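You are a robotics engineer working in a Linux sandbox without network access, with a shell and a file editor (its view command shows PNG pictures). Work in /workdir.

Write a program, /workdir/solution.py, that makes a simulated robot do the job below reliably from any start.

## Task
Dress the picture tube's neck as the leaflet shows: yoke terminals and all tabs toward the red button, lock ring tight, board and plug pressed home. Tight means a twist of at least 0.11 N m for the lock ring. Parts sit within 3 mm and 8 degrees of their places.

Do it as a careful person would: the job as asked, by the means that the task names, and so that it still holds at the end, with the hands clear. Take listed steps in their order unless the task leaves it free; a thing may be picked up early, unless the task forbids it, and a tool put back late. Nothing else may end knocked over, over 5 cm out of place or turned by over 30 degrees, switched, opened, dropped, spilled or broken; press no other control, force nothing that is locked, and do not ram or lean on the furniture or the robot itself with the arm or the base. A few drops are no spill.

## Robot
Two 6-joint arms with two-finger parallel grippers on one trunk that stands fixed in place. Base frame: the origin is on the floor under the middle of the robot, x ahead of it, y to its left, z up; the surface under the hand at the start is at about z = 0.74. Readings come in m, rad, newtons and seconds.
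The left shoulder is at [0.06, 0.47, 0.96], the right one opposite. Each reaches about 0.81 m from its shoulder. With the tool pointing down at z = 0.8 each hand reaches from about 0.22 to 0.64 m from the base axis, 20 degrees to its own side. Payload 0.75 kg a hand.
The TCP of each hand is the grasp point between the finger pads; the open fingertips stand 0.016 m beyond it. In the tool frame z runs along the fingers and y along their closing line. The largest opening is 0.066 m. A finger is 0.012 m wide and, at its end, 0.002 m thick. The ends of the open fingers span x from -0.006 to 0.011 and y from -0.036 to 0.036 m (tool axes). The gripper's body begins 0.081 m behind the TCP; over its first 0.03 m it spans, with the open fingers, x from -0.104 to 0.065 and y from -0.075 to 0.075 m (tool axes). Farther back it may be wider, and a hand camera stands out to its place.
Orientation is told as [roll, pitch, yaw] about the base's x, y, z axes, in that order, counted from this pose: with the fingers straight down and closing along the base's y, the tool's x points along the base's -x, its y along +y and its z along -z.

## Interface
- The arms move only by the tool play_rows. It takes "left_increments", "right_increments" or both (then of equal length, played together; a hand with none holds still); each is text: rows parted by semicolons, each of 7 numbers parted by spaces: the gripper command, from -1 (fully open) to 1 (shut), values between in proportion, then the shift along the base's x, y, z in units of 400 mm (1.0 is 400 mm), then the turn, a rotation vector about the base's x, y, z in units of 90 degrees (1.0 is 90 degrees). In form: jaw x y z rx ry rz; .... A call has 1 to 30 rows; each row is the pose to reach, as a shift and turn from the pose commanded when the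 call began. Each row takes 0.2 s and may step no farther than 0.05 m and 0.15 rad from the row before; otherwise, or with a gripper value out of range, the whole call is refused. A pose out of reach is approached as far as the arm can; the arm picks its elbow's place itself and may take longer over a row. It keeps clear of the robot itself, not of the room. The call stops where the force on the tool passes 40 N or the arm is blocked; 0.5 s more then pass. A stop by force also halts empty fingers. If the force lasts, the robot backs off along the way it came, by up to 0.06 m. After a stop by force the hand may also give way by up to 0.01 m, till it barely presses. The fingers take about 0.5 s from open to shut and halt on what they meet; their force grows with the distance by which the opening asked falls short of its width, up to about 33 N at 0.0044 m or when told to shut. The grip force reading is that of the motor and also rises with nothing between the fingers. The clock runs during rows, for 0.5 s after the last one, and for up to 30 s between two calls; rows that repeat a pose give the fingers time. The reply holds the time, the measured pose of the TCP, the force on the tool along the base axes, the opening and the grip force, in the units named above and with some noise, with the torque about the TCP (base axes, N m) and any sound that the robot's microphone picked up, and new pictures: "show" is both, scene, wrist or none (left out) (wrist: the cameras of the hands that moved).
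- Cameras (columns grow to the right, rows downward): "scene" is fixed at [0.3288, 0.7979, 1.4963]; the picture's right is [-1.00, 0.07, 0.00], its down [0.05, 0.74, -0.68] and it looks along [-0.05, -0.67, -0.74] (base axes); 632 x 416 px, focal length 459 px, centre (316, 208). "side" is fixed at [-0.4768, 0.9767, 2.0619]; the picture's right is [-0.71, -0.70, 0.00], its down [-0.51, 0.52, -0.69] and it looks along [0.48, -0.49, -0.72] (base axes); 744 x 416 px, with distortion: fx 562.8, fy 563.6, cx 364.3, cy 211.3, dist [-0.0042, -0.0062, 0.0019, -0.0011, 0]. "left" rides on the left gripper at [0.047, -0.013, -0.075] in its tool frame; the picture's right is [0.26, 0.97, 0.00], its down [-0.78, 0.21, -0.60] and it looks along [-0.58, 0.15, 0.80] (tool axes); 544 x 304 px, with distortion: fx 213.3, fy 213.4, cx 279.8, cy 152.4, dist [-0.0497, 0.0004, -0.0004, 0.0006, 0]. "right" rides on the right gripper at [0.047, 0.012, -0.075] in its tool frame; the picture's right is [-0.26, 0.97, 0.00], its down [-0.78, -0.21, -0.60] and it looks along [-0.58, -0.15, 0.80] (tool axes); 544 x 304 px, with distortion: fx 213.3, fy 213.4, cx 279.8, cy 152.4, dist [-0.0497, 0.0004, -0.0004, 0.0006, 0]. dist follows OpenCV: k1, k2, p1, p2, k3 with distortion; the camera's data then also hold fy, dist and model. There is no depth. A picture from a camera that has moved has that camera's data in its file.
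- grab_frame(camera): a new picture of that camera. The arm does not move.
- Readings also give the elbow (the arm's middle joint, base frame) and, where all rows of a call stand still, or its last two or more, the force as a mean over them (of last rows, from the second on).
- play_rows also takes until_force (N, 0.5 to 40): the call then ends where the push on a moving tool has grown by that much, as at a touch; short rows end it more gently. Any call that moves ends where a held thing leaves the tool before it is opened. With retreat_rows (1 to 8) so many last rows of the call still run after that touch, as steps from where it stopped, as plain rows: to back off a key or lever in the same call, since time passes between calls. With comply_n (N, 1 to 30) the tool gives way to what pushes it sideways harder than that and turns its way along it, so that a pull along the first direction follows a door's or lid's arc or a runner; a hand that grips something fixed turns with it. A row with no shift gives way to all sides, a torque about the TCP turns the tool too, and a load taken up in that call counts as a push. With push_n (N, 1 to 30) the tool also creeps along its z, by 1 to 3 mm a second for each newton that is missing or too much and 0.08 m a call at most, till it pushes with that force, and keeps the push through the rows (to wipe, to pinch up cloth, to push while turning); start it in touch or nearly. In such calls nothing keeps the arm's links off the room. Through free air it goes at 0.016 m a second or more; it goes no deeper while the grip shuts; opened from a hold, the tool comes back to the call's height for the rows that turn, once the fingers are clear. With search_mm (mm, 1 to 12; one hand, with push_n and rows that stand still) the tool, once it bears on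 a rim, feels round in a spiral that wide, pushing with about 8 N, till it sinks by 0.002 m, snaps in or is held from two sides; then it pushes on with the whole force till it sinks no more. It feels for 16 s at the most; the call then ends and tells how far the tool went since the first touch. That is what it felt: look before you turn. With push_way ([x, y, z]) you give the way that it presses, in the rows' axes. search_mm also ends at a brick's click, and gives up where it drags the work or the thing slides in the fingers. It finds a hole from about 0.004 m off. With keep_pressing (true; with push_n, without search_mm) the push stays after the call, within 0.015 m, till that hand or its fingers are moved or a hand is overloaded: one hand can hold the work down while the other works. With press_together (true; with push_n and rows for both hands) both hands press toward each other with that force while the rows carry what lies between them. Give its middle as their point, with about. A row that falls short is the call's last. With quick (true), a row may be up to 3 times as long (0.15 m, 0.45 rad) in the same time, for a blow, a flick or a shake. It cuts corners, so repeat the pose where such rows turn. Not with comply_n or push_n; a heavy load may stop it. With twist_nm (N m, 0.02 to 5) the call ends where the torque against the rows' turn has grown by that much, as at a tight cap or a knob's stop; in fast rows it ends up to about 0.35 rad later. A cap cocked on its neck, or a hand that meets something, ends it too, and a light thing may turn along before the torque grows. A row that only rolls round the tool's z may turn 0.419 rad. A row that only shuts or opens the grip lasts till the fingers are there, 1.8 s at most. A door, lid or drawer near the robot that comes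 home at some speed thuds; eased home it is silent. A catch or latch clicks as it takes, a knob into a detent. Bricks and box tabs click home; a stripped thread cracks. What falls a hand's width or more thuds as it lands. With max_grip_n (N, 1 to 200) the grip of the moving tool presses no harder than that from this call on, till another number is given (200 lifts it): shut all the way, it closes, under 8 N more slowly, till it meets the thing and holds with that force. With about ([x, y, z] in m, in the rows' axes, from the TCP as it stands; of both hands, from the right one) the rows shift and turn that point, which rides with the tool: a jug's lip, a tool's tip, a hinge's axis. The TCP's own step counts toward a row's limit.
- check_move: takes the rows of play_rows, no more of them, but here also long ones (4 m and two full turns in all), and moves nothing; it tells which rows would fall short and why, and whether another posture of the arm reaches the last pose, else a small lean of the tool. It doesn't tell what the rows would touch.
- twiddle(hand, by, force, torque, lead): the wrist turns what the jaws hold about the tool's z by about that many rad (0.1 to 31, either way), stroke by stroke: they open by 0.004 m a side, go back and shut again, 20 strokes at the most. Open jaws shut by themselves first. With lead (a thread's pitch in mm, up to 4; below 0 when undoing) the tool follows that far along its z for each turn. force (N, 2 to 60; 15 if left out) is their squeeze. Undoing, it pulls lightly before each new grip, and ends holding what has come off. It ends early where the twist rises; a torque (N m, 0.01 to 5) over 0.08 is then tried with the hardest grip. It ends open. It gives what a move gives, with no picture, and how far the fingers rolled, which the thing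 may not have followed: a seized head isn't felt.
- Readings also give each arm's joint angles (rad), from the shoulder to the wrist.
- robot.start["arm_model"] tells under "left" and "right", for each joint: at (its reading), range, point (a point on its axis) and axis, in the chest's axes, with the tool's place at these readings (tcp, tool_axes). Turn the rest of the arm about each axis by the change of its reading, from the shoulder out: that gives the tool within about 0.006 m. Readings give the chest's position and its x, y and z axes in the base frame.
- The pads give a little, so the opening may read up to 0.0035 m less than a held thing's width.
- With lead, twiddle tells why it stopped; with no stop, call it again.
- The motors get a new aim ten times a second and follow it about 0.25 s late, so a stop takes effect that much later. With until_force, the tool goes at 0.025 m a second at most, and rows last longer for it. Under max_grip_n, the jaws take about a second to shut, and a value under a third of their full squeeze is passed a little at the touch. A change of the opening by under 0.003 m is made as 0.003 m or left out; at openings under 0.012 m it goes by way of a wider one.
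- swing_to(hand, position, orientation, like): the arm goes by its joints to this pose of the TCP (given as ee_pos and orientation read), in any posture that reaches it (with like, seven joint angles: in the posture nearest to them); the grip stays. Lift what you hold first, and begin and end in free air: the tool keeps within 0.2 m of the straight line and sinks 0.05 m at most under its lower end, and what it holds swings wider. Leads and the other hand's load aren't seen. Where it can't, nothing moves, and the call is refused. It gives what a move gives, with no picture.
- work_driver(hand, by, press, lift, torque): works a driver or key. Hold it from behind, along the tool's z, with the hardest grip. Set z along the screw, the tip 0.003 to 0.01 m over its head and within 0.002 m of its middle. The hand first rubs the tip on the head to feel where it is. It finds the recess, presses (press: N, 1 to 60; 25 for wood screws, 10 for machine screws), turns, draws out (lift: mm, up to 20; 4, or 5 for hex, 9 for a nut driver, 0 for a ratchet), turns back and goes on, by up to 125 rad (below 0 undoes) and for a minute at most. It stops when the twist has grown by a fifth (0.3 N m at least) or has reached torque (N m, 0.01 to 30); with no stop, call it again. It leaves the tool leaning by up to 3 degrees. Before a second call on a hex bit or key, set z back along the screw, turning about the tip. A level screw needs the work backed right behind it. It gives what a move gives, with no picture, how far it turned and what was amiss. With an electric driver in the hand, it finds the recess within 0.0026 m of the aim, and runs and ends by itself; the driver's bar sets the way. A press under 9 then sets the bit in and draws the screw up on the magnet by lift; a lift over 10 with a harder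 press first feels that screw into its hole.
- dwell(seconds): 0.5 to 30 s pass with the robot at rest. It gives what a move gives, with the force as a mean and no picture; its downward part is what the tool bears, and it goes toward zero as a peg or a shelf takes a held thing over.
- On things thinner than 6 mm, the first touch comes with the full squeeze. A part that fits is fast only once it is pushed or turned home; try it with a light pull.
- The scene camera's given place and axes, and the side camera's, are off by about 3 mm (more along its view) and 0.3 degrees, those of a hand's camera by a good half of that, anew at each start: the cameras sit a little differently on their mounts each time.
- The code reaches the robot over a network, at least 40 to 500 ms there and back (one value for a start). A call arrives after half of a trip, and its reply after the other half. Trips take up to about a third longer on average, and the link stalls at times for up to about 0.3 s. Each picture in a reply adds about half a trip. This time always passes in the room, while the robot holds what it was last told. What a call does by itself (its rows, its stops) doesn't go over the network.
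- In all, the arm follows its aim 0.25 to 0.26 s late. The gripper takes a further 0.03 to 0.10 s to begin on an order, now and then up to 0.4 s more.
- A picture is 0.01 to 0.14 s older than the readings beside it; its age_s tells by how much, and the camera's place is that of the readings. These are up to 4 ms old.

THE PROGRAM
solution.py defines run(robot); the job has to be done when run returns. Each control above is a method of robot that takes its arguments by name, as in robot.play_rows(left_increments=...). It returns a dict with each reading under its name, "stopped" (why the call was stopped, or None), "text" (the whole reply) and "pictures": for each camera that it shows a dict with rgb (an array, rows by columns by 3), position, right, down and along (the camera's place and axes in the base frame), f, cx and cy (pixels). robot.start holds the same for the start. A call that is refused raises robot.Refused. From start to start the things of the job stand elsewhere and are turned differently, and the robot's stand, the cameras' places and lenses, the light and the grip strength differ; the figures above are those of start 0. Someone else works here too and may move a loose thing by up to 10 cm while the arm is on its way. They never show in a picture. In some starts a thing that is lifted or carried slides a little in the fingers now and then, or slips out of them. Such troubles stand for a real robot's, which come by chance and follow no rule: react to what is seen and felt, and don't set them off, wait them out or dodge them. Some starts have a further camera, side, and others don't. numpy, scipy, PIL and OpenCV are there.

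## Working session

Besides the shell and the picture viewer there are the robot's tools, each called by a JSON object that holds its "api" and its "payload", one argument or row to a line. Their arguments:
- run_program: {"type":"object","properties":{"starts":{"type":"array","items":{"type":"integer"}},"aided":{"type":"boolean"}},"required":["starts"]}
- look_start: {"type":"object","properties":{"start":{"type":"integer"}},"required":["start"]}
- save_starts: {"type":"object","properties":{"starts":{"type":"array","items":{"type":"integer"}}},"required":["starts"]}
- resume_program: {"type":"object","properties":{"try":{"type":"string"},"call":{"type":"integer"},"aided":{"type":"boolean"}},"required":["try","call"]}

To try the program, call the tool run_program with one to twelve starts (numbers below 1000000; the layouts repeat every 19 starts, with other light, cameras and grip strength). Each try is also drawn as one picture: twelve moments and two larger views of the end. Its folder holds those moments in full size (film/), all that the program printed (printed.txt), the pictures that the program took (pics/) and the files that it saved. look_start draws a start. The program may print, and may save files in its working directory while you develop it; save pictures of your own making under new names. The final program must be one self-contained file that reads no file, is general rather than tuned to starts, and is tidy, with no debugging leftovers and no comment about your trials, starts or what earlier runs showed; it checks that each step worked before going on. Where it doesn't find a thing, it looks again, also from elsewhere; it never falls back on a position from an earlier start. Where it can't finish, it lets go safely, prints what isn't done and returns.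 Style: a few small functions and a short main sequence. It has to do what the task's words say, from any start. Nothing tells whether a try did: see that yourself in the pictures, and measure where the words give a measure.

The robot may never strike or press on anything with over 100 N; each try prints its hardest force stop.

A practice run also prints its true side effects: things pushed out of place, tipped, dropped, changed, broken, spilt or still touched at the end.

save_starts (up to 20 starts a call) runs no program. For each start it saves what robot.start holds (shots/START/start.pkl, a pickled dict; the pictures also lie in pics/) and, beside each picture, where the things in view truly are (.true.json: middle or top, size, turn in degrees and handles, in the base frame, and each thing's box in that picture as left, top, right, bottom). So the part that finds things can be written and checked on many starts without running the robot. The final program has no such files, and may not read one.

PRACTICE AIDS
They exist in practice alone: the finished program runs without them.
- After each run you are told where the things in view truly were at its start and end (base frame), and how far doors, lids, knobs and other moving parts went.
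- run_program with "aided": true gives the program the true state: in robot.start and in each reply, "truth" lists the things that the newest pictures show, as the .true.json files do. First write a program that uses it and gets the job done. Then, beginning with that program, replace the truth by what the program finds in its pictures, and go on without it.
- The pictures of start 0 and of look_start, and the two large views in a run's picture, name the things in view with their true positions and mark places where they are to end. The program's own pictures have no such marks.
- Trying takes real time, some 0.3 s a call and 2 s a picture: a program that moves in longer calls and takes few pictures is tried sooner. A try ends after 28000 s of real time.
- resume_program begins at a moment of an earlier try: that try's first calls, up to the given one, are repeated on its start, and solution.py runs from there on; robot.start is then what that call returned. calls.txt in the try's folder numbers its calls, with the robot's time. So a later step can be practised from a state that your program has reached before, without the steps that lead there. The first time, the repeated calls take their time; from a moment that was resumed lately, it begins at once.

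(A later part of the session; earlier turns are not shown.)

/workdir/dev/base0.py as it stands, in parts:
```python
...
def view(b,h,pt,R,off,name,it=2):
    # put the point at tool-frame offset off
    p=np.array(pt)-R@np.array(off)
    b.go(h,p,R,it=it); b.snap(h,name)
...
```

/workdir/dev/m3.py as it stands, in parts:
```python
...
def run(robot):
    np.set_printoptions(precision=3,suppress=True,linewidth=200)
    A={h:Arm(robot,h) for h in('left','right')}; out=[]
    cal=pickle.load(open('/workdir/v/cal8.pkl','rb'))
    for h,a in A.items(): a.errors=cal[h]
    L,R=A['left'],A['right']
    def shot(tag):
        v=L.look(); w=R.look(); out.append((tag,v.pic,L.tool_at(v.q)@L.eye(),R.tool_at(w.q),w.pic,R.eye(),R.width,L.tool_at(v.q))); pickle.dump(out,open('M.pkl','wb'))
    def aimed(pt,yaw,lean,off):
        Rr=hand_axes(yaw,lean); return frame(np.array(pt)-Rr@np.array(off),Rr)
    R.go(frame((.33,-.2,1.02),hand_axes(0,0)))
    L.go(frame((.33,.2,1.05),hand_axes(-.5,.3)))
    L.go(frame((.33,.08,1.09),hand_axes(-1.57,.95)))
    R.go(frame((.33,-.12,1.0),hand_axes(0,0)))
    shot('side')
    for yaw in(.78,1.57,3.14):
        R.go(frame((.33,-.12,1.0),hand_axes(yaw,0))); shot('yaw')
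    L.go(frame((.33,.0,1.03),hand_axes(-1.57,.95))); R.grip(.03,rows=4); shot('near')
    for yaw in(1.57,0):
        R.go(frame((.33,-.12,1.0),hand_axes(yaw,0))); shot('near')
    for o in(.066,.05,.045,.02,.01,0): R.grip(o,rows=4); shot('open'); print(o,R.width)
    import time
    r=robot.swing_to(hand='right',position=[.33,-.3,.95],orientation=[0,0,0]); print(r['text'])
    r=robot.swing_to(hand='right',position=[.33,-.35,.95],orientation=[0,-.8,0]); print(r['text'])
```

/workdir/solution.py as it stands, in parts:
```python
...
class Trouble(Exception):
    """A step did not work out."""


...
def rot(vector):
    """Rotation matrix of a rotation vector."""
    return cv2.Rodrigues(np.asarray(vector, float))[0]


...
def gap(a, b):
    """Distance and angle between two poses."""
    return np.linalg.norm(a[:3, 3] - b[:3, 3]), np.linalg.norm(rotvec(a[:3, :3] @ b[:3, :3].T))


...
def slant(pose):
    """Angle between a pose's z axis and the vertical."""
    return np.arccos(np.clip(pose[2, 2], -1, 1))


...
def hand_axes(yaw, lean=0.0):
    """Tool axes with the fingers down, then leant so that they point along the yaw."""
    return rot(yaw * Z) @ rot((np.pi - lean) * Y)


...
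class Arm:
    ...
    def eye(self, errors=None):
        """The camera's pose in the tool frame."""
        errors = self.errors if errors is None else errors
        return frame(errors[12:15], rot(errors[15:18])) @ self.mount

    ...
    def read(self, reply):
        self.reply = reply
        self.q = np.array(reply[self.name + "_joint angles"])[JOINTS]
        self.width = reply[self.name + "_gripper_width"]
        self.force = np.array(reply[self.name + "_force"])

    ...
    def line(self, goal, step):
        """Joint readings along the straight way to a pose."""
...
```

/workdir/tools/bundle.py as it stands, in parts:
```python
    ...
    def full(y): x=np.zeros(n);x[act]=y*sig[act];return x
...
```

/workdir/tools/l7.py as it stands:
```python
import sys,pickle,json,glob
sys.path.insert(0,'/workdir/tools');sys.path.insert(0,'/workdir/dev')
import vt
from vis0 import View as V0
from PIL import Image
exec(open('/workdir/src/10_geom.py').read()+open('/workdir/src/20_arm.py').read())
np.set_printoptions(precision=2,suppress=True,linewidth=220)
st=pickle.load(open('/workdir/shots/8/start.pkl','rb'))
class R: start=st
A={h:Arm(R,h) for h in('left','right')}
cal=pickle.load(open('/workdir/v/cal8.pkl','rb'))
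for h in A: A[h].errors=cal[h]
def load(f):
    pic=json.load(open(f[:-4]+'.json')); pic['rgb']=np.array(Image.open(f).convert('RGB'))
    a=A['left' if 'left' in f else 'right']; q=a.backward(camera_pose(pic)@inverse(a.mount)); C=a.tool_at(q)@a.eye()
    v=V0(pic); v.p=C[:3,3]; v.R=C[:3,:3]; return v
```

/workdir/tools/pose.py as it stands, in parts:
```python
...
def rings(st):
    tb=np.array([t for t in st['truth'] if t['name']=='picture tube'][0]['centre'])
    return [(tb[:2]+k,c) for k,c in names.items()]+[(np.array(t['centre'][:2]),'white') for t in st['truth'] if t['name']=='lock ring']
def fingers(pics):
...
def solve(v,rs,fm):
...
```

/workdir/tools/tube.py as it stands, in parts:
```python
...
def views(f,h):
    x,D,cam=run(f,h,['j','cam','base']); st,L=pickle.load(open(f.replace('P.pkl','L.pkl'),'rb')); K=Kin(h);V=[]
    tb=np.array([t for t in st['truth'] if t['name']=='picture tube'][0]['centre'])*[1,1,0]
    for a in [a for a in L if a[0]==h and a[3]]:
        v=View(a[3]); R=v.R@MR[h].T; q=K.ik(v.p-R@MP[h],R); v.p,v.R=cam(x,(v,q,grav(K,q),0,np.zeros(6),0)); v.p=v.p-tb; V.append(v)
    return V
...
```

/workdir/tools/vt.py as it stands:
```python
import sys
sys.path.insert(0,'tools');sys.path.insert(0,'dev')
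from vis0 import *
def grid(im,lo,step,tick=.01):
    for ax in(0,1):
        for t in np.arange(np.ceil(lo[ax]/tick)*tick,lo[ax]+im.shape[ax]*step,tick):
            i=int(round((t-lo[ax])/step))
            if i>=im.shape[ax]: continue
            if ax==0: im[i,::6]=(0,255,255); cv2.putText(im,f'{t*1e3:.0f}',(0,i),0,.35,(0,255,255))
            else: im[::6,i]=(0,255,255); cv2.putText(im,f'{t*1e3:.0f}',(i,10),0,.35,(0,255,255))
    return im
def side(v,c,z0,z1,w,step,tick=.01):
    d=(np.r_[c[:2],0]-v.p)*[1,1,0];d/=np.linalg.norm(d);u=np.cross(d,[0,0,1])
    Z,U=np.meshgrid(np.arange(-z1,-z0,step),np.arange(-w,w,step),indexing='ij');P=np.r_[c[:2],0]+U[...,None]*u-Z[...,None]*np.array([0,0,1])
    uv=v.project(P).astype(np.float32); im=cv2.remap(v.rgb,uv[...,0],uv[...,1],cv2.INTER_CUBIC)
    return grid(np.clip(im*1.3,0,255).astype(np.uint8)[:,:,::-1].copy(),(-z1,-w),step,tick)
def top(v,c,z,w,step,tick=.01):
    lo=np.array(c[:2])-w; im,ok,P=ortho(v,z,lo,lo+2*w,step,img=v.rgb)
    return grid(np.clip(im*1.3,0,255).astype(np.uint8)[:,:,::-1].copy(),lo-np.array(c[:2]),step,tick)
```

View /workdir/v/a.png

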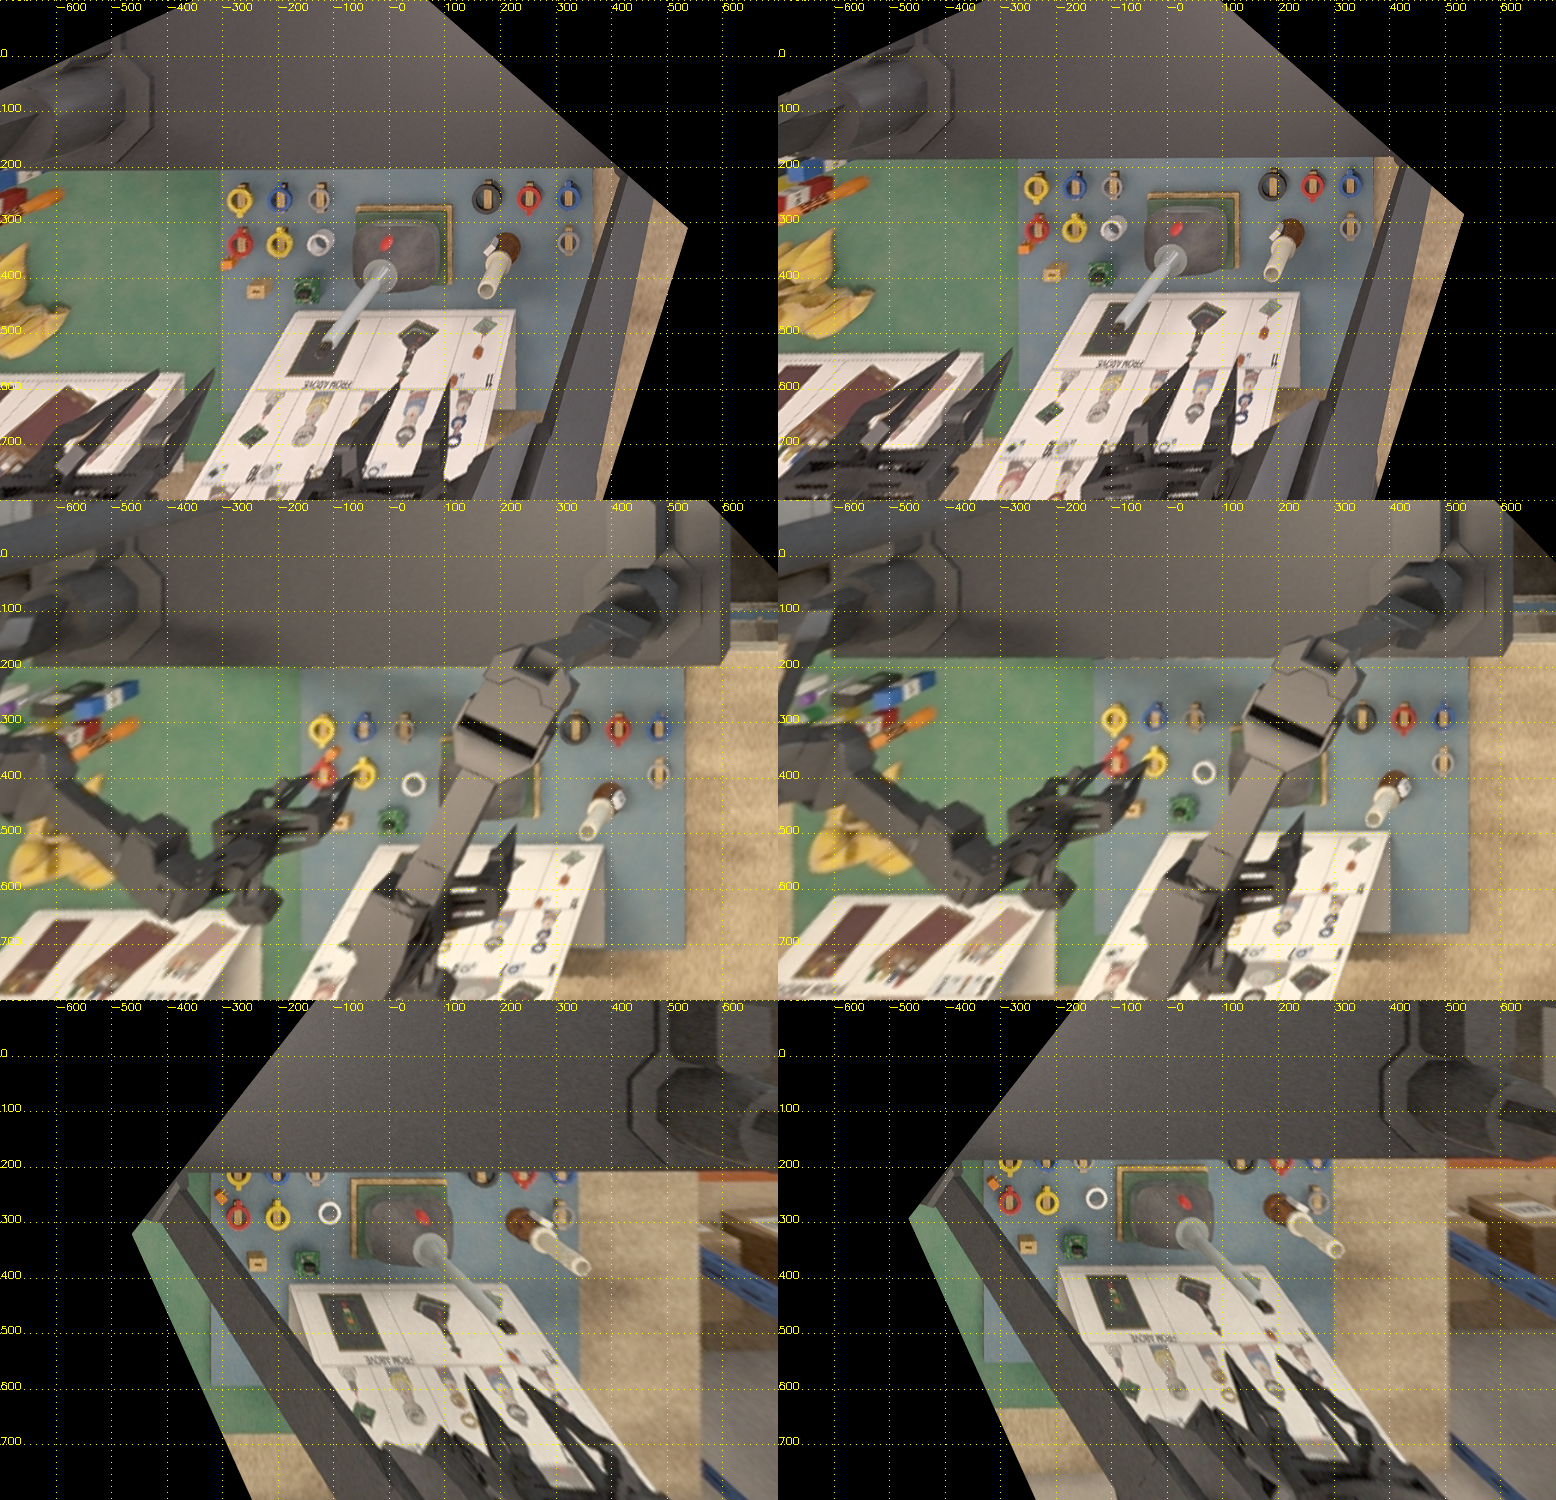

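```bash
cd /workdir
mkdir -p old; cp src/10_geom.py src/20_arm.py old/; sed -i 's#/workdir/src/#/workdir/old/#g' tools/l7.py
cat > src/10_geom.py <<'EOF'
import itertools
from dataclasses import dataclass, field

import cv2
import numpy as np
from scipy.spatial import ConvexHull
from scipy.spatial.transform import Rotation

MM = 0.001
DEG = np.pi / 180
X, Y, Z = np.eye(3)
SKEW = np.array([np.cross(np.eye(3), axis).ravel() for axis in (X, Y, Z)])
inverse = np.linalg.inv


class Trouble(Exception):
    """A step did not work out."""


# ---------------------------------------------------------------- geometry
# Poses are 4 x 4 matrices. Most helpers also take whole stacks of their arguments.

def length(vector):
    return np.sqrt(np.square(vector).sum(-1))


def unit(vector):
    return vector / (length(vector)[..., None] + 1e-12)


def wrap(angle, period=2 * np.pi):
    return (angle + period / 2) % period - period / 2


def ramp(value, zero, one):
    return np.clip((value - zero) / (one - zero), 0, 1)


def rot(vector):
    """Rotation matrix of a rotation vector."""
    vector = np.asarray(vector, float)
    angle = length(vector)[..., None, None] + 1e-12
    skew = (vector @ SKEW).reshape(*vector.shape, 3) / angle
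    return np.eye(3) + np.sin(angle) * skew + (1 - np.cos(angle)) * skew @ skew


def turn(axis, angle):
    return rot(np.multiply.outer(angle, axis))


def frame(origin=(0, 0, 0), axes=np.eye(3)):
    pose = np.zeros(np.broadcast_shapes(np.shape(origin)[:-1], np.shape(axes)[:-2]) + (4, 4))
    pose[..., :3, :3], pose[..., :3, 3], pose[..., 3, 3] = axes, origin, 1
    return pose


def spot(pose):
    return pose[..., :3, 3]


def upright(origin, yaw=0.0):
    return frame(origin, turn(Z, yaw))


def apply(pose, points):
    return points @ np.swapaxes(pose[..., :3, :3], -1, -2) + spot(pose)[..., None, :]


def shifted(pose, shift):
    return frame(spot(pose) + shift, pose[..., :3, :3])


def nudge(change):
    """The pose given by six numbers: a shift and a rotation vector."""
    return frame(change[..., :3], rot(change[..., 3:6]))


def offset(a, b):
    """The six numbers that lead from pose a to pose b, in a's axes."""
    step = inverse(a) @ b
    turned = Rotation.from_matrix(step[..., :3, :3].reshape(-1, 3, 3)).as_rotvec()
    return np.concatenate([spot(step), turned.reshape(spot(step).shape)], -1)


def gap(a, b):
    """Distance and angle between two poses."""
    step = offset(a, b)
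    return length(step[..., :3]), length(step[..., 3:])


def heading(pose):
    return np.arctan2(pose[..., 1, 0], pose[..., 0, 0])


def angle_between(a, b):
    return np.arccos(np.clip((a * b).sum(-1), -1, 1))


def slant(pose):
    """Angle between a pose's z axis and the vertical."""
    return angle_between(pose[..., :3, 2], Z)


def hand_axes(yaw, lean=0.0):
    """Tool axes with the fingers down, then leant so that they point along the yaw."""
    return turn(Z, yaw) @ turn(Y, np.pi - lean)


def linearise(function, count):
    """Value and derivatives at zero of a function of count numbers."""
    values = function(np.eye(count + 1, count, -1) * 1e-5)
    return values[0], np.moveaxis(values[1:] - values[0], 0, -1) / 1e-5

EOF
cat > src/15_shapes.py <<'EOF'

# ---------------------------------------------------------------- shapes (sizes in millimetres)

class Pipe:
    """An upright cylinder, hollow if it has a bore. Only sharp solids have edges fit to measure."""

    def __init__(self, colour, radius, bore, heights, sharp=True):
        self.colour, self.sharp = colour, sharp and colour != "any"
        self.radius, self.bore = radius * MM, bore * MM
        self.low, self.high = np.array(heights) * MM
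        self.points = np.concatenate([self.circle(self.radius, z, 6 * MM)
                                      for z in np.linspace(self.low, self.high, 2 + int((self.high - self.low) / 0.015))])

    @staticmethod
    def circle(radius, z, spacing):
        angles = np.linspace(0, 2 * np.pi, int(2 * np.pi * radius / spacing) + 4, endpoint=False)
        return np.column_stack([radius * np.cos(angles), radius * np.sin(angles), np.full(len(angles), z)])

    @staticmethod
    def within(radius, origin, rays):
        a, b = np.square(rays[:, :2]).sum(1) + 1e-12, rays[:, :2] @ origin[:2]
        square = b * b - a * (origin[:2] @ origin[:2] - radius ** 2)
        root = np.where(square > 0, np.sqrt(abs(square)), -np.inf)
        return (-b - root) / a, (-b + root) / a

    def hit(self, origin, rays):
        """How far along each ray the solid begins."""
        ends = np.array([[self.low - origin[2]], [self.high - origin[2]]]) / (rays[:, 2] + 1e-12)
        enter, leave = self.within(self.radius, origin, rays)
        near, far = np.maximum(ends.min(0), enter), np.minimum(ends.max(0), leave)
        if self.bore:
            enter, leave = self.within(self.bore, origin, rays)
            near = np.where((enter < near) & (near < leave), leave, near)
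        return np.where((0 < near) & (near < far), near, np.inf)

    def distance(self, points):
        r = length(points[:, :2])
        across = np.maximum(r - self.radius, self.bore - r if self.bore else -1)
        along = np.maximum(self.low - points[:, 2], points[:, 2] - self.high)
        return np.where((across > 0) & (along > 0), np.hypot(across, along), np.maximum(across, along))

    def edges(self, eye, spacing):
        """Points on the rims and on the outline as seen from eye, each with the edge's direction."""
        for radius, z in itertools.product({self.radius, self.bore} - {0}, (self.low, self.high)):
            points = self.circle(radius, z, spacing)
            yield points, unit(np.cross(Z, points))
        if length(eye[:2]) > self.radius:
            heights = np.arange(self.low + spacing, self.high - spacing, spacing)
            for side in (-1, 1):
                angle = np.arctan2(eye[1], eye[0]) + side * np.arccos(self.radius / length(eye[:2]))
                yield turn(Z, angle)[:, 0] * self.radius + np.outer(heights, Z), np.tile(Z, (len(heights), 1))


class Block:
    """A box, or a tapered one if its far end has other sides."""

    def __init__(self, colour, xs, ys, heights, far=None, sharp=True, spacing=12):
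        self.colour, self.sharp = colour, sharp and colour != "any"
        self.low, self.high = np.array(sorted(heights)) * MM
        ends = zip(((xs, ys), far or (xs, ys)), heights)
        self.corners = np.array([[[(x, y, z) for y in end[1]] for x in end[0]] for end, z in ends]) * MM
        self.planes = np.unique(ConvexHull(self.corners.reshape(-1, 3)).equations.round(9), axis=0)
        points = self.corners
        for axis in range(3):
            count = min(2 + int(length(np.diff(self.corners, axis=axis)).max() / MM / spacing), 12)
            points = np.linspace(points.take(0, axis), points.take(1, axis), count, axis=axis)
        points = points.reshape(-1, 3)
        self.points = points[self.distance(points) > -0.1 * MM]

    def hit(self, origin, rays):
        """How far along each ray the solid begins."""
        rate = self.planes[:, :3] @ rays.T + 1e-12
        crossing = -(self.planes @ np.append(origin, 1))[:, None] / rate
        near, far = np.where(rate < 0, crossing, 0).max(0), np.where(rate > 0, crossing, np.inf).min(0)
        return np.where((0 < near) & (near < far), near, np.inf)

    def distance(self, points):
        return (self.planes[:, :3] @ points.T + self.planes[:, 3:]).max(0)

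    def edges(self, eye, spacing):
        """Points on the edges, each with the edge's direction."""
        for axis in range(3):
            for a, b in zip(*(self.corners.take(end, axis).reshape(4, 3) for end in (0, 1))):
                points = np.linspace(a, b, 2 + int(length(b - a) / spacing))[1:-1]
                yield points, np.tile(unit(b - a), (len(points), 1))


class Shape:
    """Solids that belong together. The origin is under the middle; tabs and terminals point along x."""

    def __init__(self, *solids, period=2 * np.pi, level=None):
        self.solids, self.period = solids, period
        self.points = np.concatenate([solid.points for solid in solids])
        self.height = self.points[:, 2].max()
        self.level = self.height if level is None else level * MM
        self.size = length(self.points).max()
        self.radius = length(self.points[:, :2]).max()
        self.colours = sorted({solid.colour for solid in solids} - {"any"})

    def distance(self, pose, points):
        local = apply(inverse(pose), points)
        return np.min([solid.distance(local) for solid in self.solids], axis=0)


def cast(rays, placed):
    """Depth and colour of what rays from the origin meet first among (shape, pose) pairs."""
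    depth, colour = np.full(len(rays), np.inf), np.full(len(rays), "any", "U8")
    for shape, pose in placed:
        origin, local = spot(inverse(pose)), rays @ pose[:3, :3]
        for solid in shape.solids:
            hit = solid.hit(origin, local)
            nearer = hit < depth
            depth[nearer], colour[nearer] = hit[nearer], solid.colour
    return depth, colour


def plus_minus(*halves):
    return [(-half, half) for half in halves]


def magnet(colour):
    return Shape(Pipe(colour, 22.6, 15.2, (0, 4)), Block(colour, (21, 33), (-5, 5), (0, 4)))


def finger(opening, side, margin=0.0):
    """One finger in the tool frame."""
    inner = opening / MM / 2 - margin
    return Block("any", (-2 - margin, 8 + margin), (side * inner, side * (inner + 2 + 2 * margin)), (16 + margin, -56),
                 far=((-33 - margin, 34 + margin), (side * (inner + 5), side * (inner + 29))), spacing=7)


ROUND = 0.0
SHAPES = {
    "cushion": Shape(Pipe("black", 27.5, 19, (0, 6)), period=ROUND),
    "yoke": Shape(Pipe("white", 14.8, 11.6, (34, 84.5)), Pipe("white", 13.2, 11.6, (84.5, 86)),
                  Pipe("white", 22.5, 11.6, (30, 34)), Block("white", (22, 33), (-10, 10), (10, 26)),
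                  Pipe("copper", 27.5, 0, (0, 8), False), Pipe("copper", 24.5, 0, (8, 19), False),
                  Pipe("any", 21.5, 0, (19, 30)), level=45),
    "red ring": magnet("red"), "blue ring": magnet("blue"), "yellow ring": magnet("yellow"),
    "spacer": Shape(Pipe("grey", 20.75, 15.2, (0, 3)), period=ROUND),
    "lock ring": Shape(Pipe("white", 20.7, 15.2, (0, 12)), period=ROUND),
    "board": Shape(Block("green", *plus_minus(23, 23), (13.4, 15)), Block("dark", *plus_minus(6, 10), (15, 25)),
                   Block("any", *plus_minus(8, 10), (0, 13.4)), period=np.pi, level=15),
    "plug": Shape(Block("orange", *plus_minus(6, 10), (0, 16)),
                  *(Block("brass", (-1.2, 1.2), (y - 1.2, y + 1.2), (-8, 0), sharp=False) for y in (-5, 5)),
                  period=np.pi, level=8),
    "tube": Shape(Block("wood", *plus_minus(76, 92), (0, 8)), Block("green", *plus_minus(71, 87), (0, 9), sharp=False),
                  Block("any", *plus_minus(65, 82), (8, 28)),
                  Block("any", *plus_minus(65, 82), (28, 66), far=plus_minus(28, 28)),
                  Block("red", (40, 53), (-7, 7), (50, 59), sharp=False),
                  Pipe("glass", 30, 0, (67, 68)), Pipe("glass", 15, 0, (68, 78), False),
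                  Pipe("glass", 11.25, 0, (68, 171)), Pipe("glass", 9, 0, (171, 174), False),
                  Block("dark", *plus_minus(5, 7), (174, 185.5)), level=10),
}
HAND = Shape(Block("any", (-26, 26), (-79, 79), (-96, -74)), Block("any", (37, 58), (-22, 22), (-88, -66)),
             Block("any", (-42, 24), (-36, 36), (-135, -82)), Block("any", (-116, -42), (-36, 36), (-138, -94)),
             Pipe("any", 44, 0, (-230, -135)))

EOF
cat > src/30_vision.py <<'EOF'

# ---------------------------------------------------------------- seeing

# Colours are told by the logarithms of red / green and green / blue, and by the log of brightness.
HUES = {"red": (8, 20, 0.6), "orange": (54, 14, 0.8), "yellow": (84, 13, 0.8), "green": (138, 25, 0.5),
        "blue": (-130, 25, 0.42), "wood": (66, 20, 0.4), "brass": (70, 20, 0.45), "copper": (38, 20, 0.3)}
GREYS = {"black": (0, 4.1, 0.15), "dark": (0, 4.0, 0.3), "grey": (3.7, 5.0, 0.15), "glass": (4.35, 6, 0.2),
         "white": (4.4, 6, 0.24)}
EDGE_NOISE = 0.6


def likeness(rgb, colour):
    """How well colours match a named one, from 0 to 1."""
    red, green, blue = np.moveaxis(np.log(rgb + 6), -1, 0)
    a, b = red - green - 0.12, green - blue - 0.12
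    chroma, light = np.hypot(a, b), (red + green + blue) / 3
    if colour in HUES:
        hue, spread, least = HUES[colour]
        off = abs(wrap(np.arctan2(b, a) - hue * DEG)) / DEG
        return ramp(off, spread * 1.4, spread * 0.7) * ramp(chroma, least * 0.75, least * 1.15)
    if colour in GREYS:
        low, high, most = GREYS[colour]
        warm = 1 if colour in ("glass", "dark") else ramp(a, -0.14, -0.07)
        return warm * ramp(chroma, most + 0.05, most - 0.05) * ramp(np.minimum(light - low, high - light), -0.15, 0.15)
    return 0 * light


class View:
    """A picture with its lens. Points and poses given to it are in the camera's frame."""

    def __init__(self, picture, arm=None):
        self.arm, self.q = arm, arm and arm.q
        axes = np.column_stack([picture["right"], picture["down"], picture["along"]])
        self.given = frame(picture["position"], Rotation.from_matrix(axes).as_matrix())
        self.focal = np.array([picture["f"], picture.get("fy", picture["f"])])
        self.centre = np.array([picture["cx"], picture["cy"]])
        self.lens = picture.get("dist", np.zeros(5))
        rgb = cv2.GaussianBlur(picture["rgb"].astype(np.float32), (0, 0), 0.7)
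        self.image = np.dstack([rgb, np.ones(rgb.shape[:2], np.float32)])

    @property
    def pose(self):
        return self.arm.true_camera(self.q, self.given) if self.arm else self.given

    def hide(self, shape, pose):
        """Mark the part of the picture that a shape covers as unseen."""
        rows, columns = self.image.shape[:2]
        flat = (np.stack(np.meshgrid(np.arange(1, columns, 3), np.arange(1, rows, 3)), -1) - self.centre) / self.focal
        straight = flat
        for _ in range(3):
            straight = flat / (1 + self.lens[0] * np.square(straight).sum(-1, keepdims=True))
        rays = np.dstack([straight, np.ones(flat.shape[:2])])
        free = np.isinf(cast(rays.reshape(-1, 3), [(shape, pose)])[0]).reshape(flat.shape[:2])
        self.image[..., 3] *= cv2.resize(free.astype(np.float32), (columns, rows))

    def project(self, points):
        flat = points[..., :2] / np.maximum(points[..., 2:], MM)
        k1, k2, p1, p2, k3 = self.lens
        r = np.minimum(np.square(flat).sum(-1, keepdims=True), 4)
        scale = 1 + r * (k1 + r * (k2 + r * k3)) + 2 * (flat @ [p2, p1])[..., None]
        return (flat * scale + r * [p2, p1]) * self.focal + self.centre

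    def sample(self, pixels):
        """Colours at a grid of pixels, and whether they are seen."""
        values = cv2.remap(self.image, np.clip(pixels, -9, 9999).astype(np.float32), None, cv2.INTER_LINEAR)
        return values[..., :3], values[..., 3] > 0.9


def match(view, shape, guesses, plane, reach):
    """Slide each guess over a plane, up to reach either way: the best score by colours, and its pose."""
    spread = [apply(guess, shape.points) for guess in guesses[::3]]
    shadow = np.concatenate([p * (spot(plane) @ plane[:3, 2] / (p @ plane[:3, 2]))[:, None] for p in spread])
    half = min(abs(apply(inverse(plane), shadow)).max(), 1.6 * shape.size) + 6 * MM
    step, rim = half / 36, int(reach / half * 36) + 1
    ticks = np.arange(-36 - rim, 37 + rim) * step
    grid = np.stack(np.meshgrid(ticks, ticks, indexing="ij"), -1) @ plane[:3, :2].T + spot(plane)
    rgb, seen = view.sample(view.project(grid))
    if seen.mean() < 0.02:
        return -1.0, guesses[0]
    seen = seen.astype(np.float32)
    likes = {colour: (likeness(rgb, colour) * seen).astype(np.float32) for colour in shape.colours}
    best = -1.0, guesses[0]
    for guess in guesses:
        colours = cast(grid[rim:-rim, rim:-rim].reshape(-1, 3), [(shape, guess)])[1].reshape(73, 73)
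        scores, weights = np.zeros((2 * rim + 1,) * 2), 1e-6
        for colour, like in likes.items():
            inside = (colours == colour).astype(np.float32)
            around = cv2.dilate(inside, np.ones((9, 9))) - inside
            weight = np.sqrt(inside.sum())
            if weight:
                scores += weight * (mean_under(like, seen, inside) - mean_under(like, seen, around))
                weights += weight
        place = np.unravel_index(scores.argmax(), scores.shape)
        if scores[place] / weights > best[0]:
            best = scores[place] / weights, shifted(guess, plane[:3, :2] @ (np.array(place) - rim) * step)
    return best


def mean_under(values, seen, mask):
    """Mean of the seen values under a mask, for every place of the mask."""
    total, count = (cv2.matchTemplate(image, mask, cv2.TM_CCORR) for image in (values, seen))
    return total / np.maximum(count, 0.7 * mask.sum() + 1e-6)


def expected_edges(view, shape, pose, others):
    """Points of a shape where the colour should change: with their slack, pixels, normals and both colours."""
    pixel = length(spot(pose) + shape.level * pose[:3, 2]) / view.focal[0]
    rows = []
    for solid in (solid for solid in shape.solids if solid.sharp):
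        for points, along in solid.edges(spot(inverse(pose)), max(2.5 * pixel, MM)):
            slack = np.outer(points[:, 2] < solid.low + 1e-6, Z) * min(solid.high - solid.low, 2 * MM)
            rows.append(np.hstack([points, slack, along]))
    points, slack, along = np.hsplit(np.concatenate(rows), 3)
    rays = apply(pose, points)
    side = unit(np.cross(rays, along @ pose[:3, :3].T)) * 0.4 * length(rays)[:, None] / view.focal[0]
    (deep_a, a), (deep_b, b) = (cast(rays + sign * side, [(shape, pose), *others]) for sign in (-1, 1))
    pixels = view.project(rays)
    forward = unit(view.project(rays + 0.1 * MM * along @ pose[:3, :3].T) - pixels)
    normals = forward[:, ::-1] * [-1, 1]
    normals *= np.sign(((view.project(rays + side) - pixels) * normals).sum(1))[:, None]
    keep = (a != b) & (np.maximum(deep_a, deep_b) > 1 - MM / length(rays))
    keep &= view.sample(pixels[:, None] + normals[:, None] * np.array([[-3], [3]]))[1].all(1)
    return [values[keep] for values in (points, slack, pixels, normals, a, b)]


def find_edges(view, pixels, normals, before, after, width):
    """How far along each normal the one colour turns into the other, and whether it does."""
    ticks = np.arange(-width - 3, width + 3.1, 0.5)
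    rgb, seen = view.sample(pixels[:, None] + normals[:, None] * ticks[:, None])
    profile = np.zeros(seen.shape)
    for colour in {*before, *after}:
        profile += likeness(rgb, colour) * (1.0 * (before == colour) - (after == colour))[:, None]
    total, middle = np.cumsum(profile, 1), np.arange(6, len(ticks) - 6)
    steps = (total[:, middle - 1] - total[:, middle - 6] - total[:, middle + 5] + total[:, middle]) / 5
    contrast = length(np.log(rgb[:, middle - 3] + 6) - np.log(rgb[:, middle + 3] + 6))
    steps += 0.3 * ramp(contrast, 0.1, 0.7) - 0.15 * abs(ticks[middle]) / width
    steps *= seen[:, middle - 4] & seen[:, middle + 4]
    rough = ticks[middle[steps.argmax(1)]]
    fine = rough
    for _ in range(2):
        rgb = view.sample(pixels[:, None] + normals[:, None] * (fine[:, None] + np.arange(-2.5, 2.6, 0.5))[..., None])[0]
        change = rgb[:, :1] - rgb[:, -1:]
        share = np.clip(((rgb - rgb[:, -1:]) * change).sum(2) / (np.square(change).sum(2) + 1e-6), 0, 1)
        fine = fine - 2.5 + (share[:, 1:] + share[:, :-1]).sum(1) / 4
    return fine, (steps.max(1) > 0.35) & (abs(fine - rough) < 1.8) & (length(change[:, 0]) > 9)


@dataclass
class Sighting:
    """A pose in a camera's frame. For a nudge of it, base + slope @ nudge is the misfit to the picture."""
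    view: View
    pose: np.ndarray
    base: np.ndarray
    slope: np.ndarray
    share: float


def fit(view, shape, guess, spread, pivot, others=(), widths=(5, 3, 2)):
    """Fit a shape's edges to the picture. spread: how far off the guess may be, in the pivot's frame on the shape."""
    state, spread = np.zeros(8), np.append(spread, [0.5, 0.4])

    def placed(change):
        return guess @ pivot @ nudge(change) @ inverse(pivot)

    def misfit(poses, extras):
        """Edges look a little swollen, and dark lower rims a little high: two extra unknowns."""
        model = view.project(apply(poses, points + slack * (0.3 + extras[:, 1, None, None])))
        return ((model - pixels) * normals).sum(-1) + extras[:, :1] * outward

    for width in widths:
        points, slack, pixels, normals, before, after = expected_edges(view, shape, placed(state), others)
        if len(points) < 12:
            return None
        shift, found = find_edges(view, pixels, normals, before, after, width)
        if found.sum() < 10:
            return None
        outward = (1.0 * np.isin(before, shape.colours) - np.isin(after, shape.colours))[found]
        points, slack, pixels, normals = (v[found] for v in (points, slack, pixels + normals * shift[:, None], normals))
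        for scale in (width / 2, width / 3, width / 5):
            errors, slopes = linearise(lambda step: misfit(placed(state + step), (state + step)[:, 6:]), 8)
            weights = 1 / np.hypot(1, errors / scale) / EDGE_NOISE
            state -= np.linalg.lstsq(np.vstack([slopes * weights[:, None], np.diag(1 / spread)]),
                                     np.append(errors * weights, state / spread), rcond=None)[0]
    pose = placed(state)
    errors, slopes = linearise(lambda step: misfit(pose @ nudge(step[:, 2:]), state[6:] + step[:, :2]), 8)
    prior = np.column_stack([np.eye(2, 8), state[6:]]) / spread[6:, None]
    root = np.linalg.qr(np.vstack([np.column_stack([slopes, errors]) * weights[:, None], prior]), "r")[2:8, 2:]
    return Sighting(view, pose, *blurred(root, pose), (abs(errors) < 0.9).sum() / len(found))


def blurred(root, pose):
    """Base and slope of a fit, weakened by what the camera's pose and the shape may be off."""
    ray = -spot(inverse(pose))
    doubt = np.diag([(0.15 * MM + 0.001 * length(ray)) ** 2] * 3 + [(0.8 * DEG) ** 2] * 3)
    doubt[:3, :3] += np.outer(ray, ray) * 0.006 ** 2
    root = np.linalg.solve(np.linalg.cholesky(np.eye(6) + root[:, :6] @ doubt @ root[:, :6].T), root)
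    return root[:, 6], root[:, :6]

EOF
cat > src/20_arm.py <<'EOF'

# ---------------------------------------------------------------- the arms

JOINTS = [0, 1, 3, 4, 5, 6]
OPEN = 0.066
FINGERTIP = np.array([3, 0, 16]) * MM
# Spread of the reading errors: joint zeros, sag of three joints, base shift, camera mount.
ERROR_SPREAD = np.array([12, 15, 15, 40, 50, 40, 8, 6, 3, 12, 12, 12, 1.5, 1.5, 1.5, 3, 3, 3]) * MM


class Kinematics:
    """Where one arm is at given joint readings, allowing for the errors of those readings."""

    def __init__(self, start, name):
        model = start["arm_model"][name]
        points = np.array(model["point"])[JOINTS]
        upper = points[2] - points[1]
        self.name, self.side = name, np.sign(model["axis"][0][2])
        self.shoulder = points[1] + start["chest position"]
        self.upper, self.fore, self.hand = length(np.array([upper, points[4] - points[2], model["tcp"] - points[4]]))
        self.crank = np.arctan2(upper @ turn(Z, self.side * model["at"][0])[:, 0], upper[2]) - model["at"][1]
        self.limits = np.array(model["range"])[JOINTS].T
        self.errors = np.zeros(len(ERROR_SPREAD))

    def links(self, q):
        """Elbow, wrist and tool axes at joint angles q."""
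        q = np.moveaxis(q, -1, 0)
        swivel = turn(Z, self.side * q[0])
        elbow = self.shoulder + self.upper * (swivel @ turn(Y, q[1] + self.crank))[..., 2]
        forearm = swivel @ turn(Y, q[1] + q[2])
        axes = forearm @ turn(Z, self.side * q[3]) @ turn(Y, q[4]) @ turn(Z, self.side * q[5])
        return elbow, elbow + self.fore * forearm[..., 2], axes

    def forward(self, q):
        _, wrist, axes = self.links(q)
        return frame(wrist + self.hand * axes[..., 2], axes)

    def backward(self, pose, roll):
        """Joint angles for a tool pose, with the elbow up and the forearm's roll nearest to the given one."""
        w = np.moveaxis(spot(pose) - self.hand * pose[..., :3, 2] - self.shoulder, -1, 0)
        cosine = (np.square(w).sum(0) - self.upper ** 2 - self.fore ** 2) / (2 * self.upper * self.fore)
        bend, bearing = np.arccos(np.clip(cosine, -1, 1)), np.arctan2(w[1], w[0])
        rise = np.arctan2(np.hypot(w[0], w[1]), w[2]) - np.arctan2(self.fore * np.sin(bend), self.upper + self.fore * cosine)
        m = turn(Y, -rise - bend) @ turn(Z, -bearing) @ pose[..., :3, :3]
        flip = np.where(np.cos(self.side * np.arctan2(m[..., 1, 2], m[..., 0, 2]) - roll) < 0, -1, 1)
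        return np.stack([self.side * bearing, rise - self.crank, bend + self.crank,
                         self.side * np.arctan2(flip * m[..., 1, 2], flip * m[..., 0, 2]),
                         flip * np.arccos(np.clip(m[..., 2, 2], -1, 1)),
                         self.side * np.arctan2(flip * m[..., 2, 1], -flip * m[..., 2, 0])], -1)

    def levers(self, q):
        """How far the upper arm, the forearm and the hand stick out, as shares of their lengths."""
        return np.sin(q @ np.array([[0, 0, 0], [1, 1, 1], [0, 1, 1], [0, 0, 0], [0, 0, 1], [0, 0, 0]]) + self.crank * X)

    def offsets(self, q, errors):
        return errors[..., :6] + (errors[..., 6:9] * self.levers(q)) @ np.eye(6)[[1, 2, 4]]

    def tool_at(self, q, errors=None):
        """Where the tool truly is when the joints read q."""
        errors = self.errors if errors is None else errors
        return shifted(self.forward(q + self.offsets(q, errors)), errors[..., 9:12])

    def true_camera(self, q, given, errors=None):
        errors = self.errors if errors is None else errors
        return self.tool_at(q, errors) @ inverse(self.forward(q)) @ given @ nudge(errors[..., 12:])

    def joints_for(self, pose, roll=0.0):
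        """The readings at which the tool is truly at the pose."""
        q = self.backward(shifted(pose, -self.errors[9:12]), roll)
        return q - self.offsets(q - self.errors[:6], self.errors)

    def room(self, q):
        """How far (rad) joint angles are from their limits and from a stretched elbow."""
        limits = np.minimum(q - self.limits[0], self.limits[1] - q).min(-1)
        return np.minimum(limits, (q[..., 2] - self.crank - 0.16) / 2)

EOF
cat > src/40_map.py <<'EOF'

# ---------------------------------------------------------------- where things are

MAT = 0.748
FLAT = np.array([60 * MM, 60 * MM, 0.2 * MM, 0.2 * DEG, 0.2 * DEG, 1.0])
LOOSE = np.array([60 * MM, 60 * MM, 8 * MM, 15 * DEG, 15 * DEG, 1.0])


@dataclass(eq=False)
class Mark:
    """A thing at rest, seen in one picture or more. spread: how far it may be from the expected pose."""
    pose: np.ndarray
    expected: np.ndarray
    spread: np.ndarray
    sightings: list = field(default_factory=list)


def level_offset(mark, pose):
    """Like offset, but in level axes whichever way the thing lies."""
    level = frame(spot(mark.expected))
    return offset(level, pose @ inverse(mark.expected) @ level)


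def sighting_misfits(arm, pairs):
    """Misfits of (mark, sighting) pairs, and their slopes along the arm's errors and the marks' nudges."""
    marks, seen, base, slope, q, given = map(np.array, zip(*[
        (mark.pose, s.pose, s.base, s.slope, s.view.q, s.view.given) for mark, s in pairs]))

    def misfit(steps):
        cameras = arm.true_camera(q, given, arm.errors + steps[:, None, 6:])
        return base + (slope @ offset(cameras @ seen, marks @ nudge(steps[:, None]))[..., None])[..., 0]

    return linearise(misfit, 6 + len(arm.errors))


def adjust(arms, marks, rounds=2):
    """Find the poses of the marks and the arms' reading errors that explain all sightings best."""
    count = len(ERROR_SPREAD)
    slots = {mark: 2 * count + 6 * i + np.arange(6) for i, mark in enumerate(marks)}
    for _ in range(rounds):
        matrix, pull = np.zeros((2 * count + 6 * len(marks),) * 2), np.zeros(2 * count + 6 * len(marks))

        def add(columns, errors, slopes, weight=1.0):
            matrix[np.ix_(columns, columns)] += weight * slopes.T @ slopes
            pull[columns] += weight * slopes.T @ errors

        for mark in marks:
            add(slots[mark], *linearise(lambda step: level_offset(mark, mark.pose @ nudge(step)) / mark.spread, 6))
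        for i, arm in enumerate(arms):
            own = i * count + np.arange(count)
            add(own, arm.errors / ERROR_SPREAD, np.diag(1 / ERROR_SPREAD))
            pairs = [(mark, s) for mark in marks for s in mark.sightings if s.view.arm is arm]
            for (mark, _), errors, slopes in zip(pairs, *sighting_misfits(arm, pairs)) if pairs else ():
                add(np.append(slots[mark], own), errors, slopes, 1 / np.sqrt(1 + errors @ errors / 8))
        step = -np.linalg.solve(matrix, pull)
        for i, arm in enumerate(arms):
            arm.errors = arm.errors + step[i * count:(i + 1) * count]
        for mark in marks:
            mark.pose = mark.pose @ nudge(step[slots[mark]])

EOF
cat > tools/lib.py <<'EOF'
import sys,pickle,json,glob,time,os
os.environ['OMP_NUM_THREADS']=os.environ['OPENBLAS_NUM_THREADS']='1'
for _f in sorted(glob.glob('/workdir/src/*.py')): exec(compile(open(_f).read(),_f,'exec'))
from PIL import Image
cv2.setNumThreads(1)
np.set_printoptions(precision=2,suppress=True,linewidth=220)
def truth(s):
    d={}
    for f in glob.glob(f'/workdir/shots/{s%19}/pics/*.true.json'):
        for t in json.load(open(f))['things']: d[t['name'],tuple(t['centre'])]=t
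    return list(d.values())
RINGS={(-.09,.16):'cushion',(-.09,.24):'red ring',(-.09,.315):'blue ring',(-.005,.315):'spacer',(-.09,-.16):'spacer',(-.09,-.235):'blue ring',(-.09,-.31):'yellow ring',(-.005,-.235):'yellow ring',(-.005,-.31):'red ring'}
def true_poses(s):
    T=truth(s); g=lambda n:[t for t in T if t['name']==n][0]
    tb=np.array(g('picture tube')['centre']); out=[('tube',upright([*tb[:2],MAT],np.pi))]
    for k,n in RINGS.items(): out.append((n,upright([*(tb[:2]+k),.756],0 if k in((-.09,.24),(-.09,-.31)) else np.pi)))
    for n,m in(('lock ring','lock ring'),('board','neck board'),('yoke','deflection yoke')):
        t=g(m); P=upright([*t['centre'][:2],MAT],(t['yaw']-90)*DEG)
        out.append((n,P@frame([-.0025,0,0]) if n=='yoke' else P))
    return out
def overlay(view,items,size=300,zoom=None):
    """items: (shape, pose in camera, others); crop round the first"""
    c=view.project(apply(items[0][1],items[0][0].points)); lo,hi=c.min(0),c.max(0); mid=(lo+hi)/2; half=zoom or max((hi-lo).max()*.62,14); k=size/2/half
    M=np.array([[-k,0,size/2+k*mid[0]],[0,-k,size/2+k*mid[1]]])
    im=(255*np.clip(view.image[...,:3]/235,0,1)**.75)*(0.55+.45*view.image[...,3:])+(1-view.image[...,3:])*[0,0,40]
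    im=cv2.warpAffine(im.astype(np.uint8),M,(size,size),flags=cv2.INTER_CUBIC)
    for shape,pose,others in items:
        pts,slack,px,n,a,b=expected_edges(view,shape,pose,others)
        if len(pts)==0: continue
        sh,ok=find_edges(view,px,n,a,b,2)
        for p,q,o in zip(px,px+n*sh[:,None],ok):
            cv2.circle(im,tuple((M@[*p,1]*4).astype(int)),4,(0,255,255) if o else (255,0,255),-1,cv2.LINE_AA,2)
            if o: cv2.line(im,tuple((M@[*p,1]*4).astype(int)),tuple((M@[*q,1]*4).astype(int)),(255,255,0),1,cv2.LINE_AA,2)
    return im
def label(im,text):
    for i,t in enumerate(text.split('\n')): cv2.putText(im,t,(2,12+13*i),0,.42,(0,255,0),1,cv2.LINE_AA)
    return im
def sheet(ims,cols=5,name='/workdir/v/a.png'):
    ims=list(ims)+[ims[0]*0]*(-len(ims)%cols)
    Image.fromarray(np.vstack([np.hstack(ims[i:i+cols]) for i in range(0,len(ims),cols)])).save(name)
EOF
cat > tools/t1.py <<'EOF'
from lib import *
s=int(sys.argv[1]); st,L=pickle.load(open(f'runs/006_start{s}/L.pkl','rb'))
arms={h:Kinematics(st,h) for h in('left','right')}; V=[]
for h,a in arms.items():
    D=[x for x in L if x[0]==h and x[3]]
    for x in D:
        a.q=np.array(x[2][h+'_joint angles'])[JOINTS]; v=View(x[3],a); eye=inverse(a.forward(a.q))@v.given
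        v.hide(Shape(*(finger(OPEN,sd,1.5) for sd in(-1,1))),inverse(eye)); V.append(v)
TP=true_poses(s); marks=[Mark(P,P,FLAT.copy()) for n,P in TP]; marks[0].spread[:2]=.1*MM; marks[0].spread[5]=.001
t0=time.time(); log=[]
for k,v in enumerate(V):
    first=k%30<2
    C=inverse(v.pose)
    for (n,P),m in zip(TP,marks):
        sh=SHAPES[n]; g=C@m.pose
        if length(spot(g))>.36 or not v.sample(v.project(apply(g,sh.level*Z[None]))[None])[1].all(): continue
        if first and n in('tube','yoke'): continue
        sc,g=match(v,sh,[g],C@frame(spot(m.pose)+sh.level*Z),.04 if first else .008)
        if sc<.25: log.append((n,k,sc,None,g,[])); continue
        oth=[(SHAPES[n2],C@m2.pose) for (n2,_),m2 in zip(TP,marks) if m2 is not m and n2 in('tube','yoke')]
        f=fit(v,sh,g,np.array([5*MM,5*MM,(20 if first else 2)*MM,*[(6 if first else 2)*DEG]*2,.1]),np.eye(4),oth)
        log.append((n,k,sc,f,g,oth))
        if f and f.share>.5: m.sightings.append(f)
    adjust(list(arms.values()),marks,6 if first else 2)
print('time',time.time()-t0)
for a in arms.values(): print(a.errors*1e3)
for (n,P),m in zip(TP,marks):
    l=[x for x in log if x[0]==n]; chi=[]
    for a in arms.values():
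        pr=[(m,x) for x in m.sightings if x.view.arm is a]
        if pr: chi+=list(np.square(sighting_misfits(a,pr)[0]).sum(1))
    print(f'{n:12s}',len(l),len(m.sightings),offset(P,m.pose)*[1e3,1e3,1e3,57,57,57],'score',np.percentile([x[2] for x in l],[10,50,90]),'share',np.percentile([x[3].share if x[3] else 0 for x in l],[10,50,90]),'chi2',np.percentile(chi,[50,90,100]) if chi else '')
ims=[]
for n in sys.argv[2:]:
    l=[x for x in log if x[0]==n]
    for x in l[::max(1,len(l)//5)][:5]: ims.append(label(overlay(V[x[1]],[(SHAPES[n],x[3].pose if x[3] else x[4],x[5])]),f'{x[1]} {x[2]:.2f} {x[3].share if x[3] else 0:.2f}'))
if ims: sheet(ims)
pickle.dump({h:a.errors for h,a in arms.items()},open(f'v/err{s}.pkl','wb'))
EOF
python tools/t1.py 8 tube yoke board spacer 'red ring'
```

```text
time 5.250458240509033
[-10.51   2.68   4.66  30.72  -5.84  15.94  -1.03   4.75  -3.19   0.49  -0.57  -0.37   0.85   0.5    1.38   0.23  -0.4   -0.75]
[-10.21 -21.1    6.4   40.98  66.85  40.01  10.84   0.58  -6.21  12.4    0.66  -6.37   1.02   0.7    0.59   0.7   -0.01   0.28]
tube         17 13 [ 0.    0.   -0.07  0.03  0.07 -0.  ] score [0.12 0.39 0.47] share [0.   0.59 0.9 ] chi2 [ 6.13 19.92 22.99]
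cushion      17 17 [ 0.18  0.   -0.21 -0.01 -0.02 14.35] score [0.6  0.69 0.77] share [0.59 0.82 0.91] chi2 [ 5.66 16.69 17.39]
red ring     32 14 [-0.63 -0.57  0.07  0.06  0.12  0.02] score [0.87 0.9  0.92] share [0.92 0.95 0.98] chi2 [1.7  3.26 5.03]
blue ring    29 12 [ 1.01  0.82  0.03 -0.01 -0.05  0.04] score [0.76 0.83 0.87] share [0.89 0.97 1.  ] chi2 [1.49 3.96 7.06]
spacer       32 18 [ 1.67  0.78 -0.15  0.03 -0.14  0.04] score [0.64 0.71 0.81] share [0.86 0.92 0.96] chi2 [1.5  2.71 6.29]
spacer       32 14 [ 0.27 -0.23 -0.15  0.09 -0.06 19.56] score [0.64 0.71 0.81] share [0.86 0.92 0.96] chi2 [2.09 4.44 5.81]
blue ring    29 17 [ 0.13 -0.77 -0.04  0.12  0.08 -0.28] score [0.76 0.83 0.87] share [0.89 0.97 1.  ] chi2 [3.44 6.04 7.61]
yellow ring  38 16 [-0.26  1.25  0.15 -0.04  0.06  0.53] score [0.78 0.82 0.86] share [0.84 0.91 0.97] chi2 [3.1  4.25 9.94]
yellow ring  38 22 [ 0.93 -0.68  0.05  0.07  0.28 -0.34] score [0.78 0.82 0.86] share [0.84 0.91 0.97] chi2 [ 2.97  5.37 13.36]
red ring     32 18 [ 0.99 -1.14  0.1   0.06  0.13 -0.27] score [0.87 0.9  0.92] share [0.92 0.95 0.98] chi2 [2.65 4.58 9.4 ]
lock ring    19 18 [ 0.55 -0.36 -0.02 -0.04  0.18 92.59] score [0.6  0.76 0.82] share [0.72 0.89 0.96] chi2 [ 4.21 10.47 11.71]
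board        17 17 [ 1.39 -0.02 -0.09 -0.02  0.09  0.17] score [0.55 0.61 0.67] share [0.72 0.82 0.89] chi2 [ 2.96  8.66 10.86]
yoke         19 19 [-0.59  0.07  0.33  0.29  0.51 -0.27] score [0.66 0.75 0.78] share [0.77 0.84 0.97] chi2 [17.8  25.53 31.53]
```

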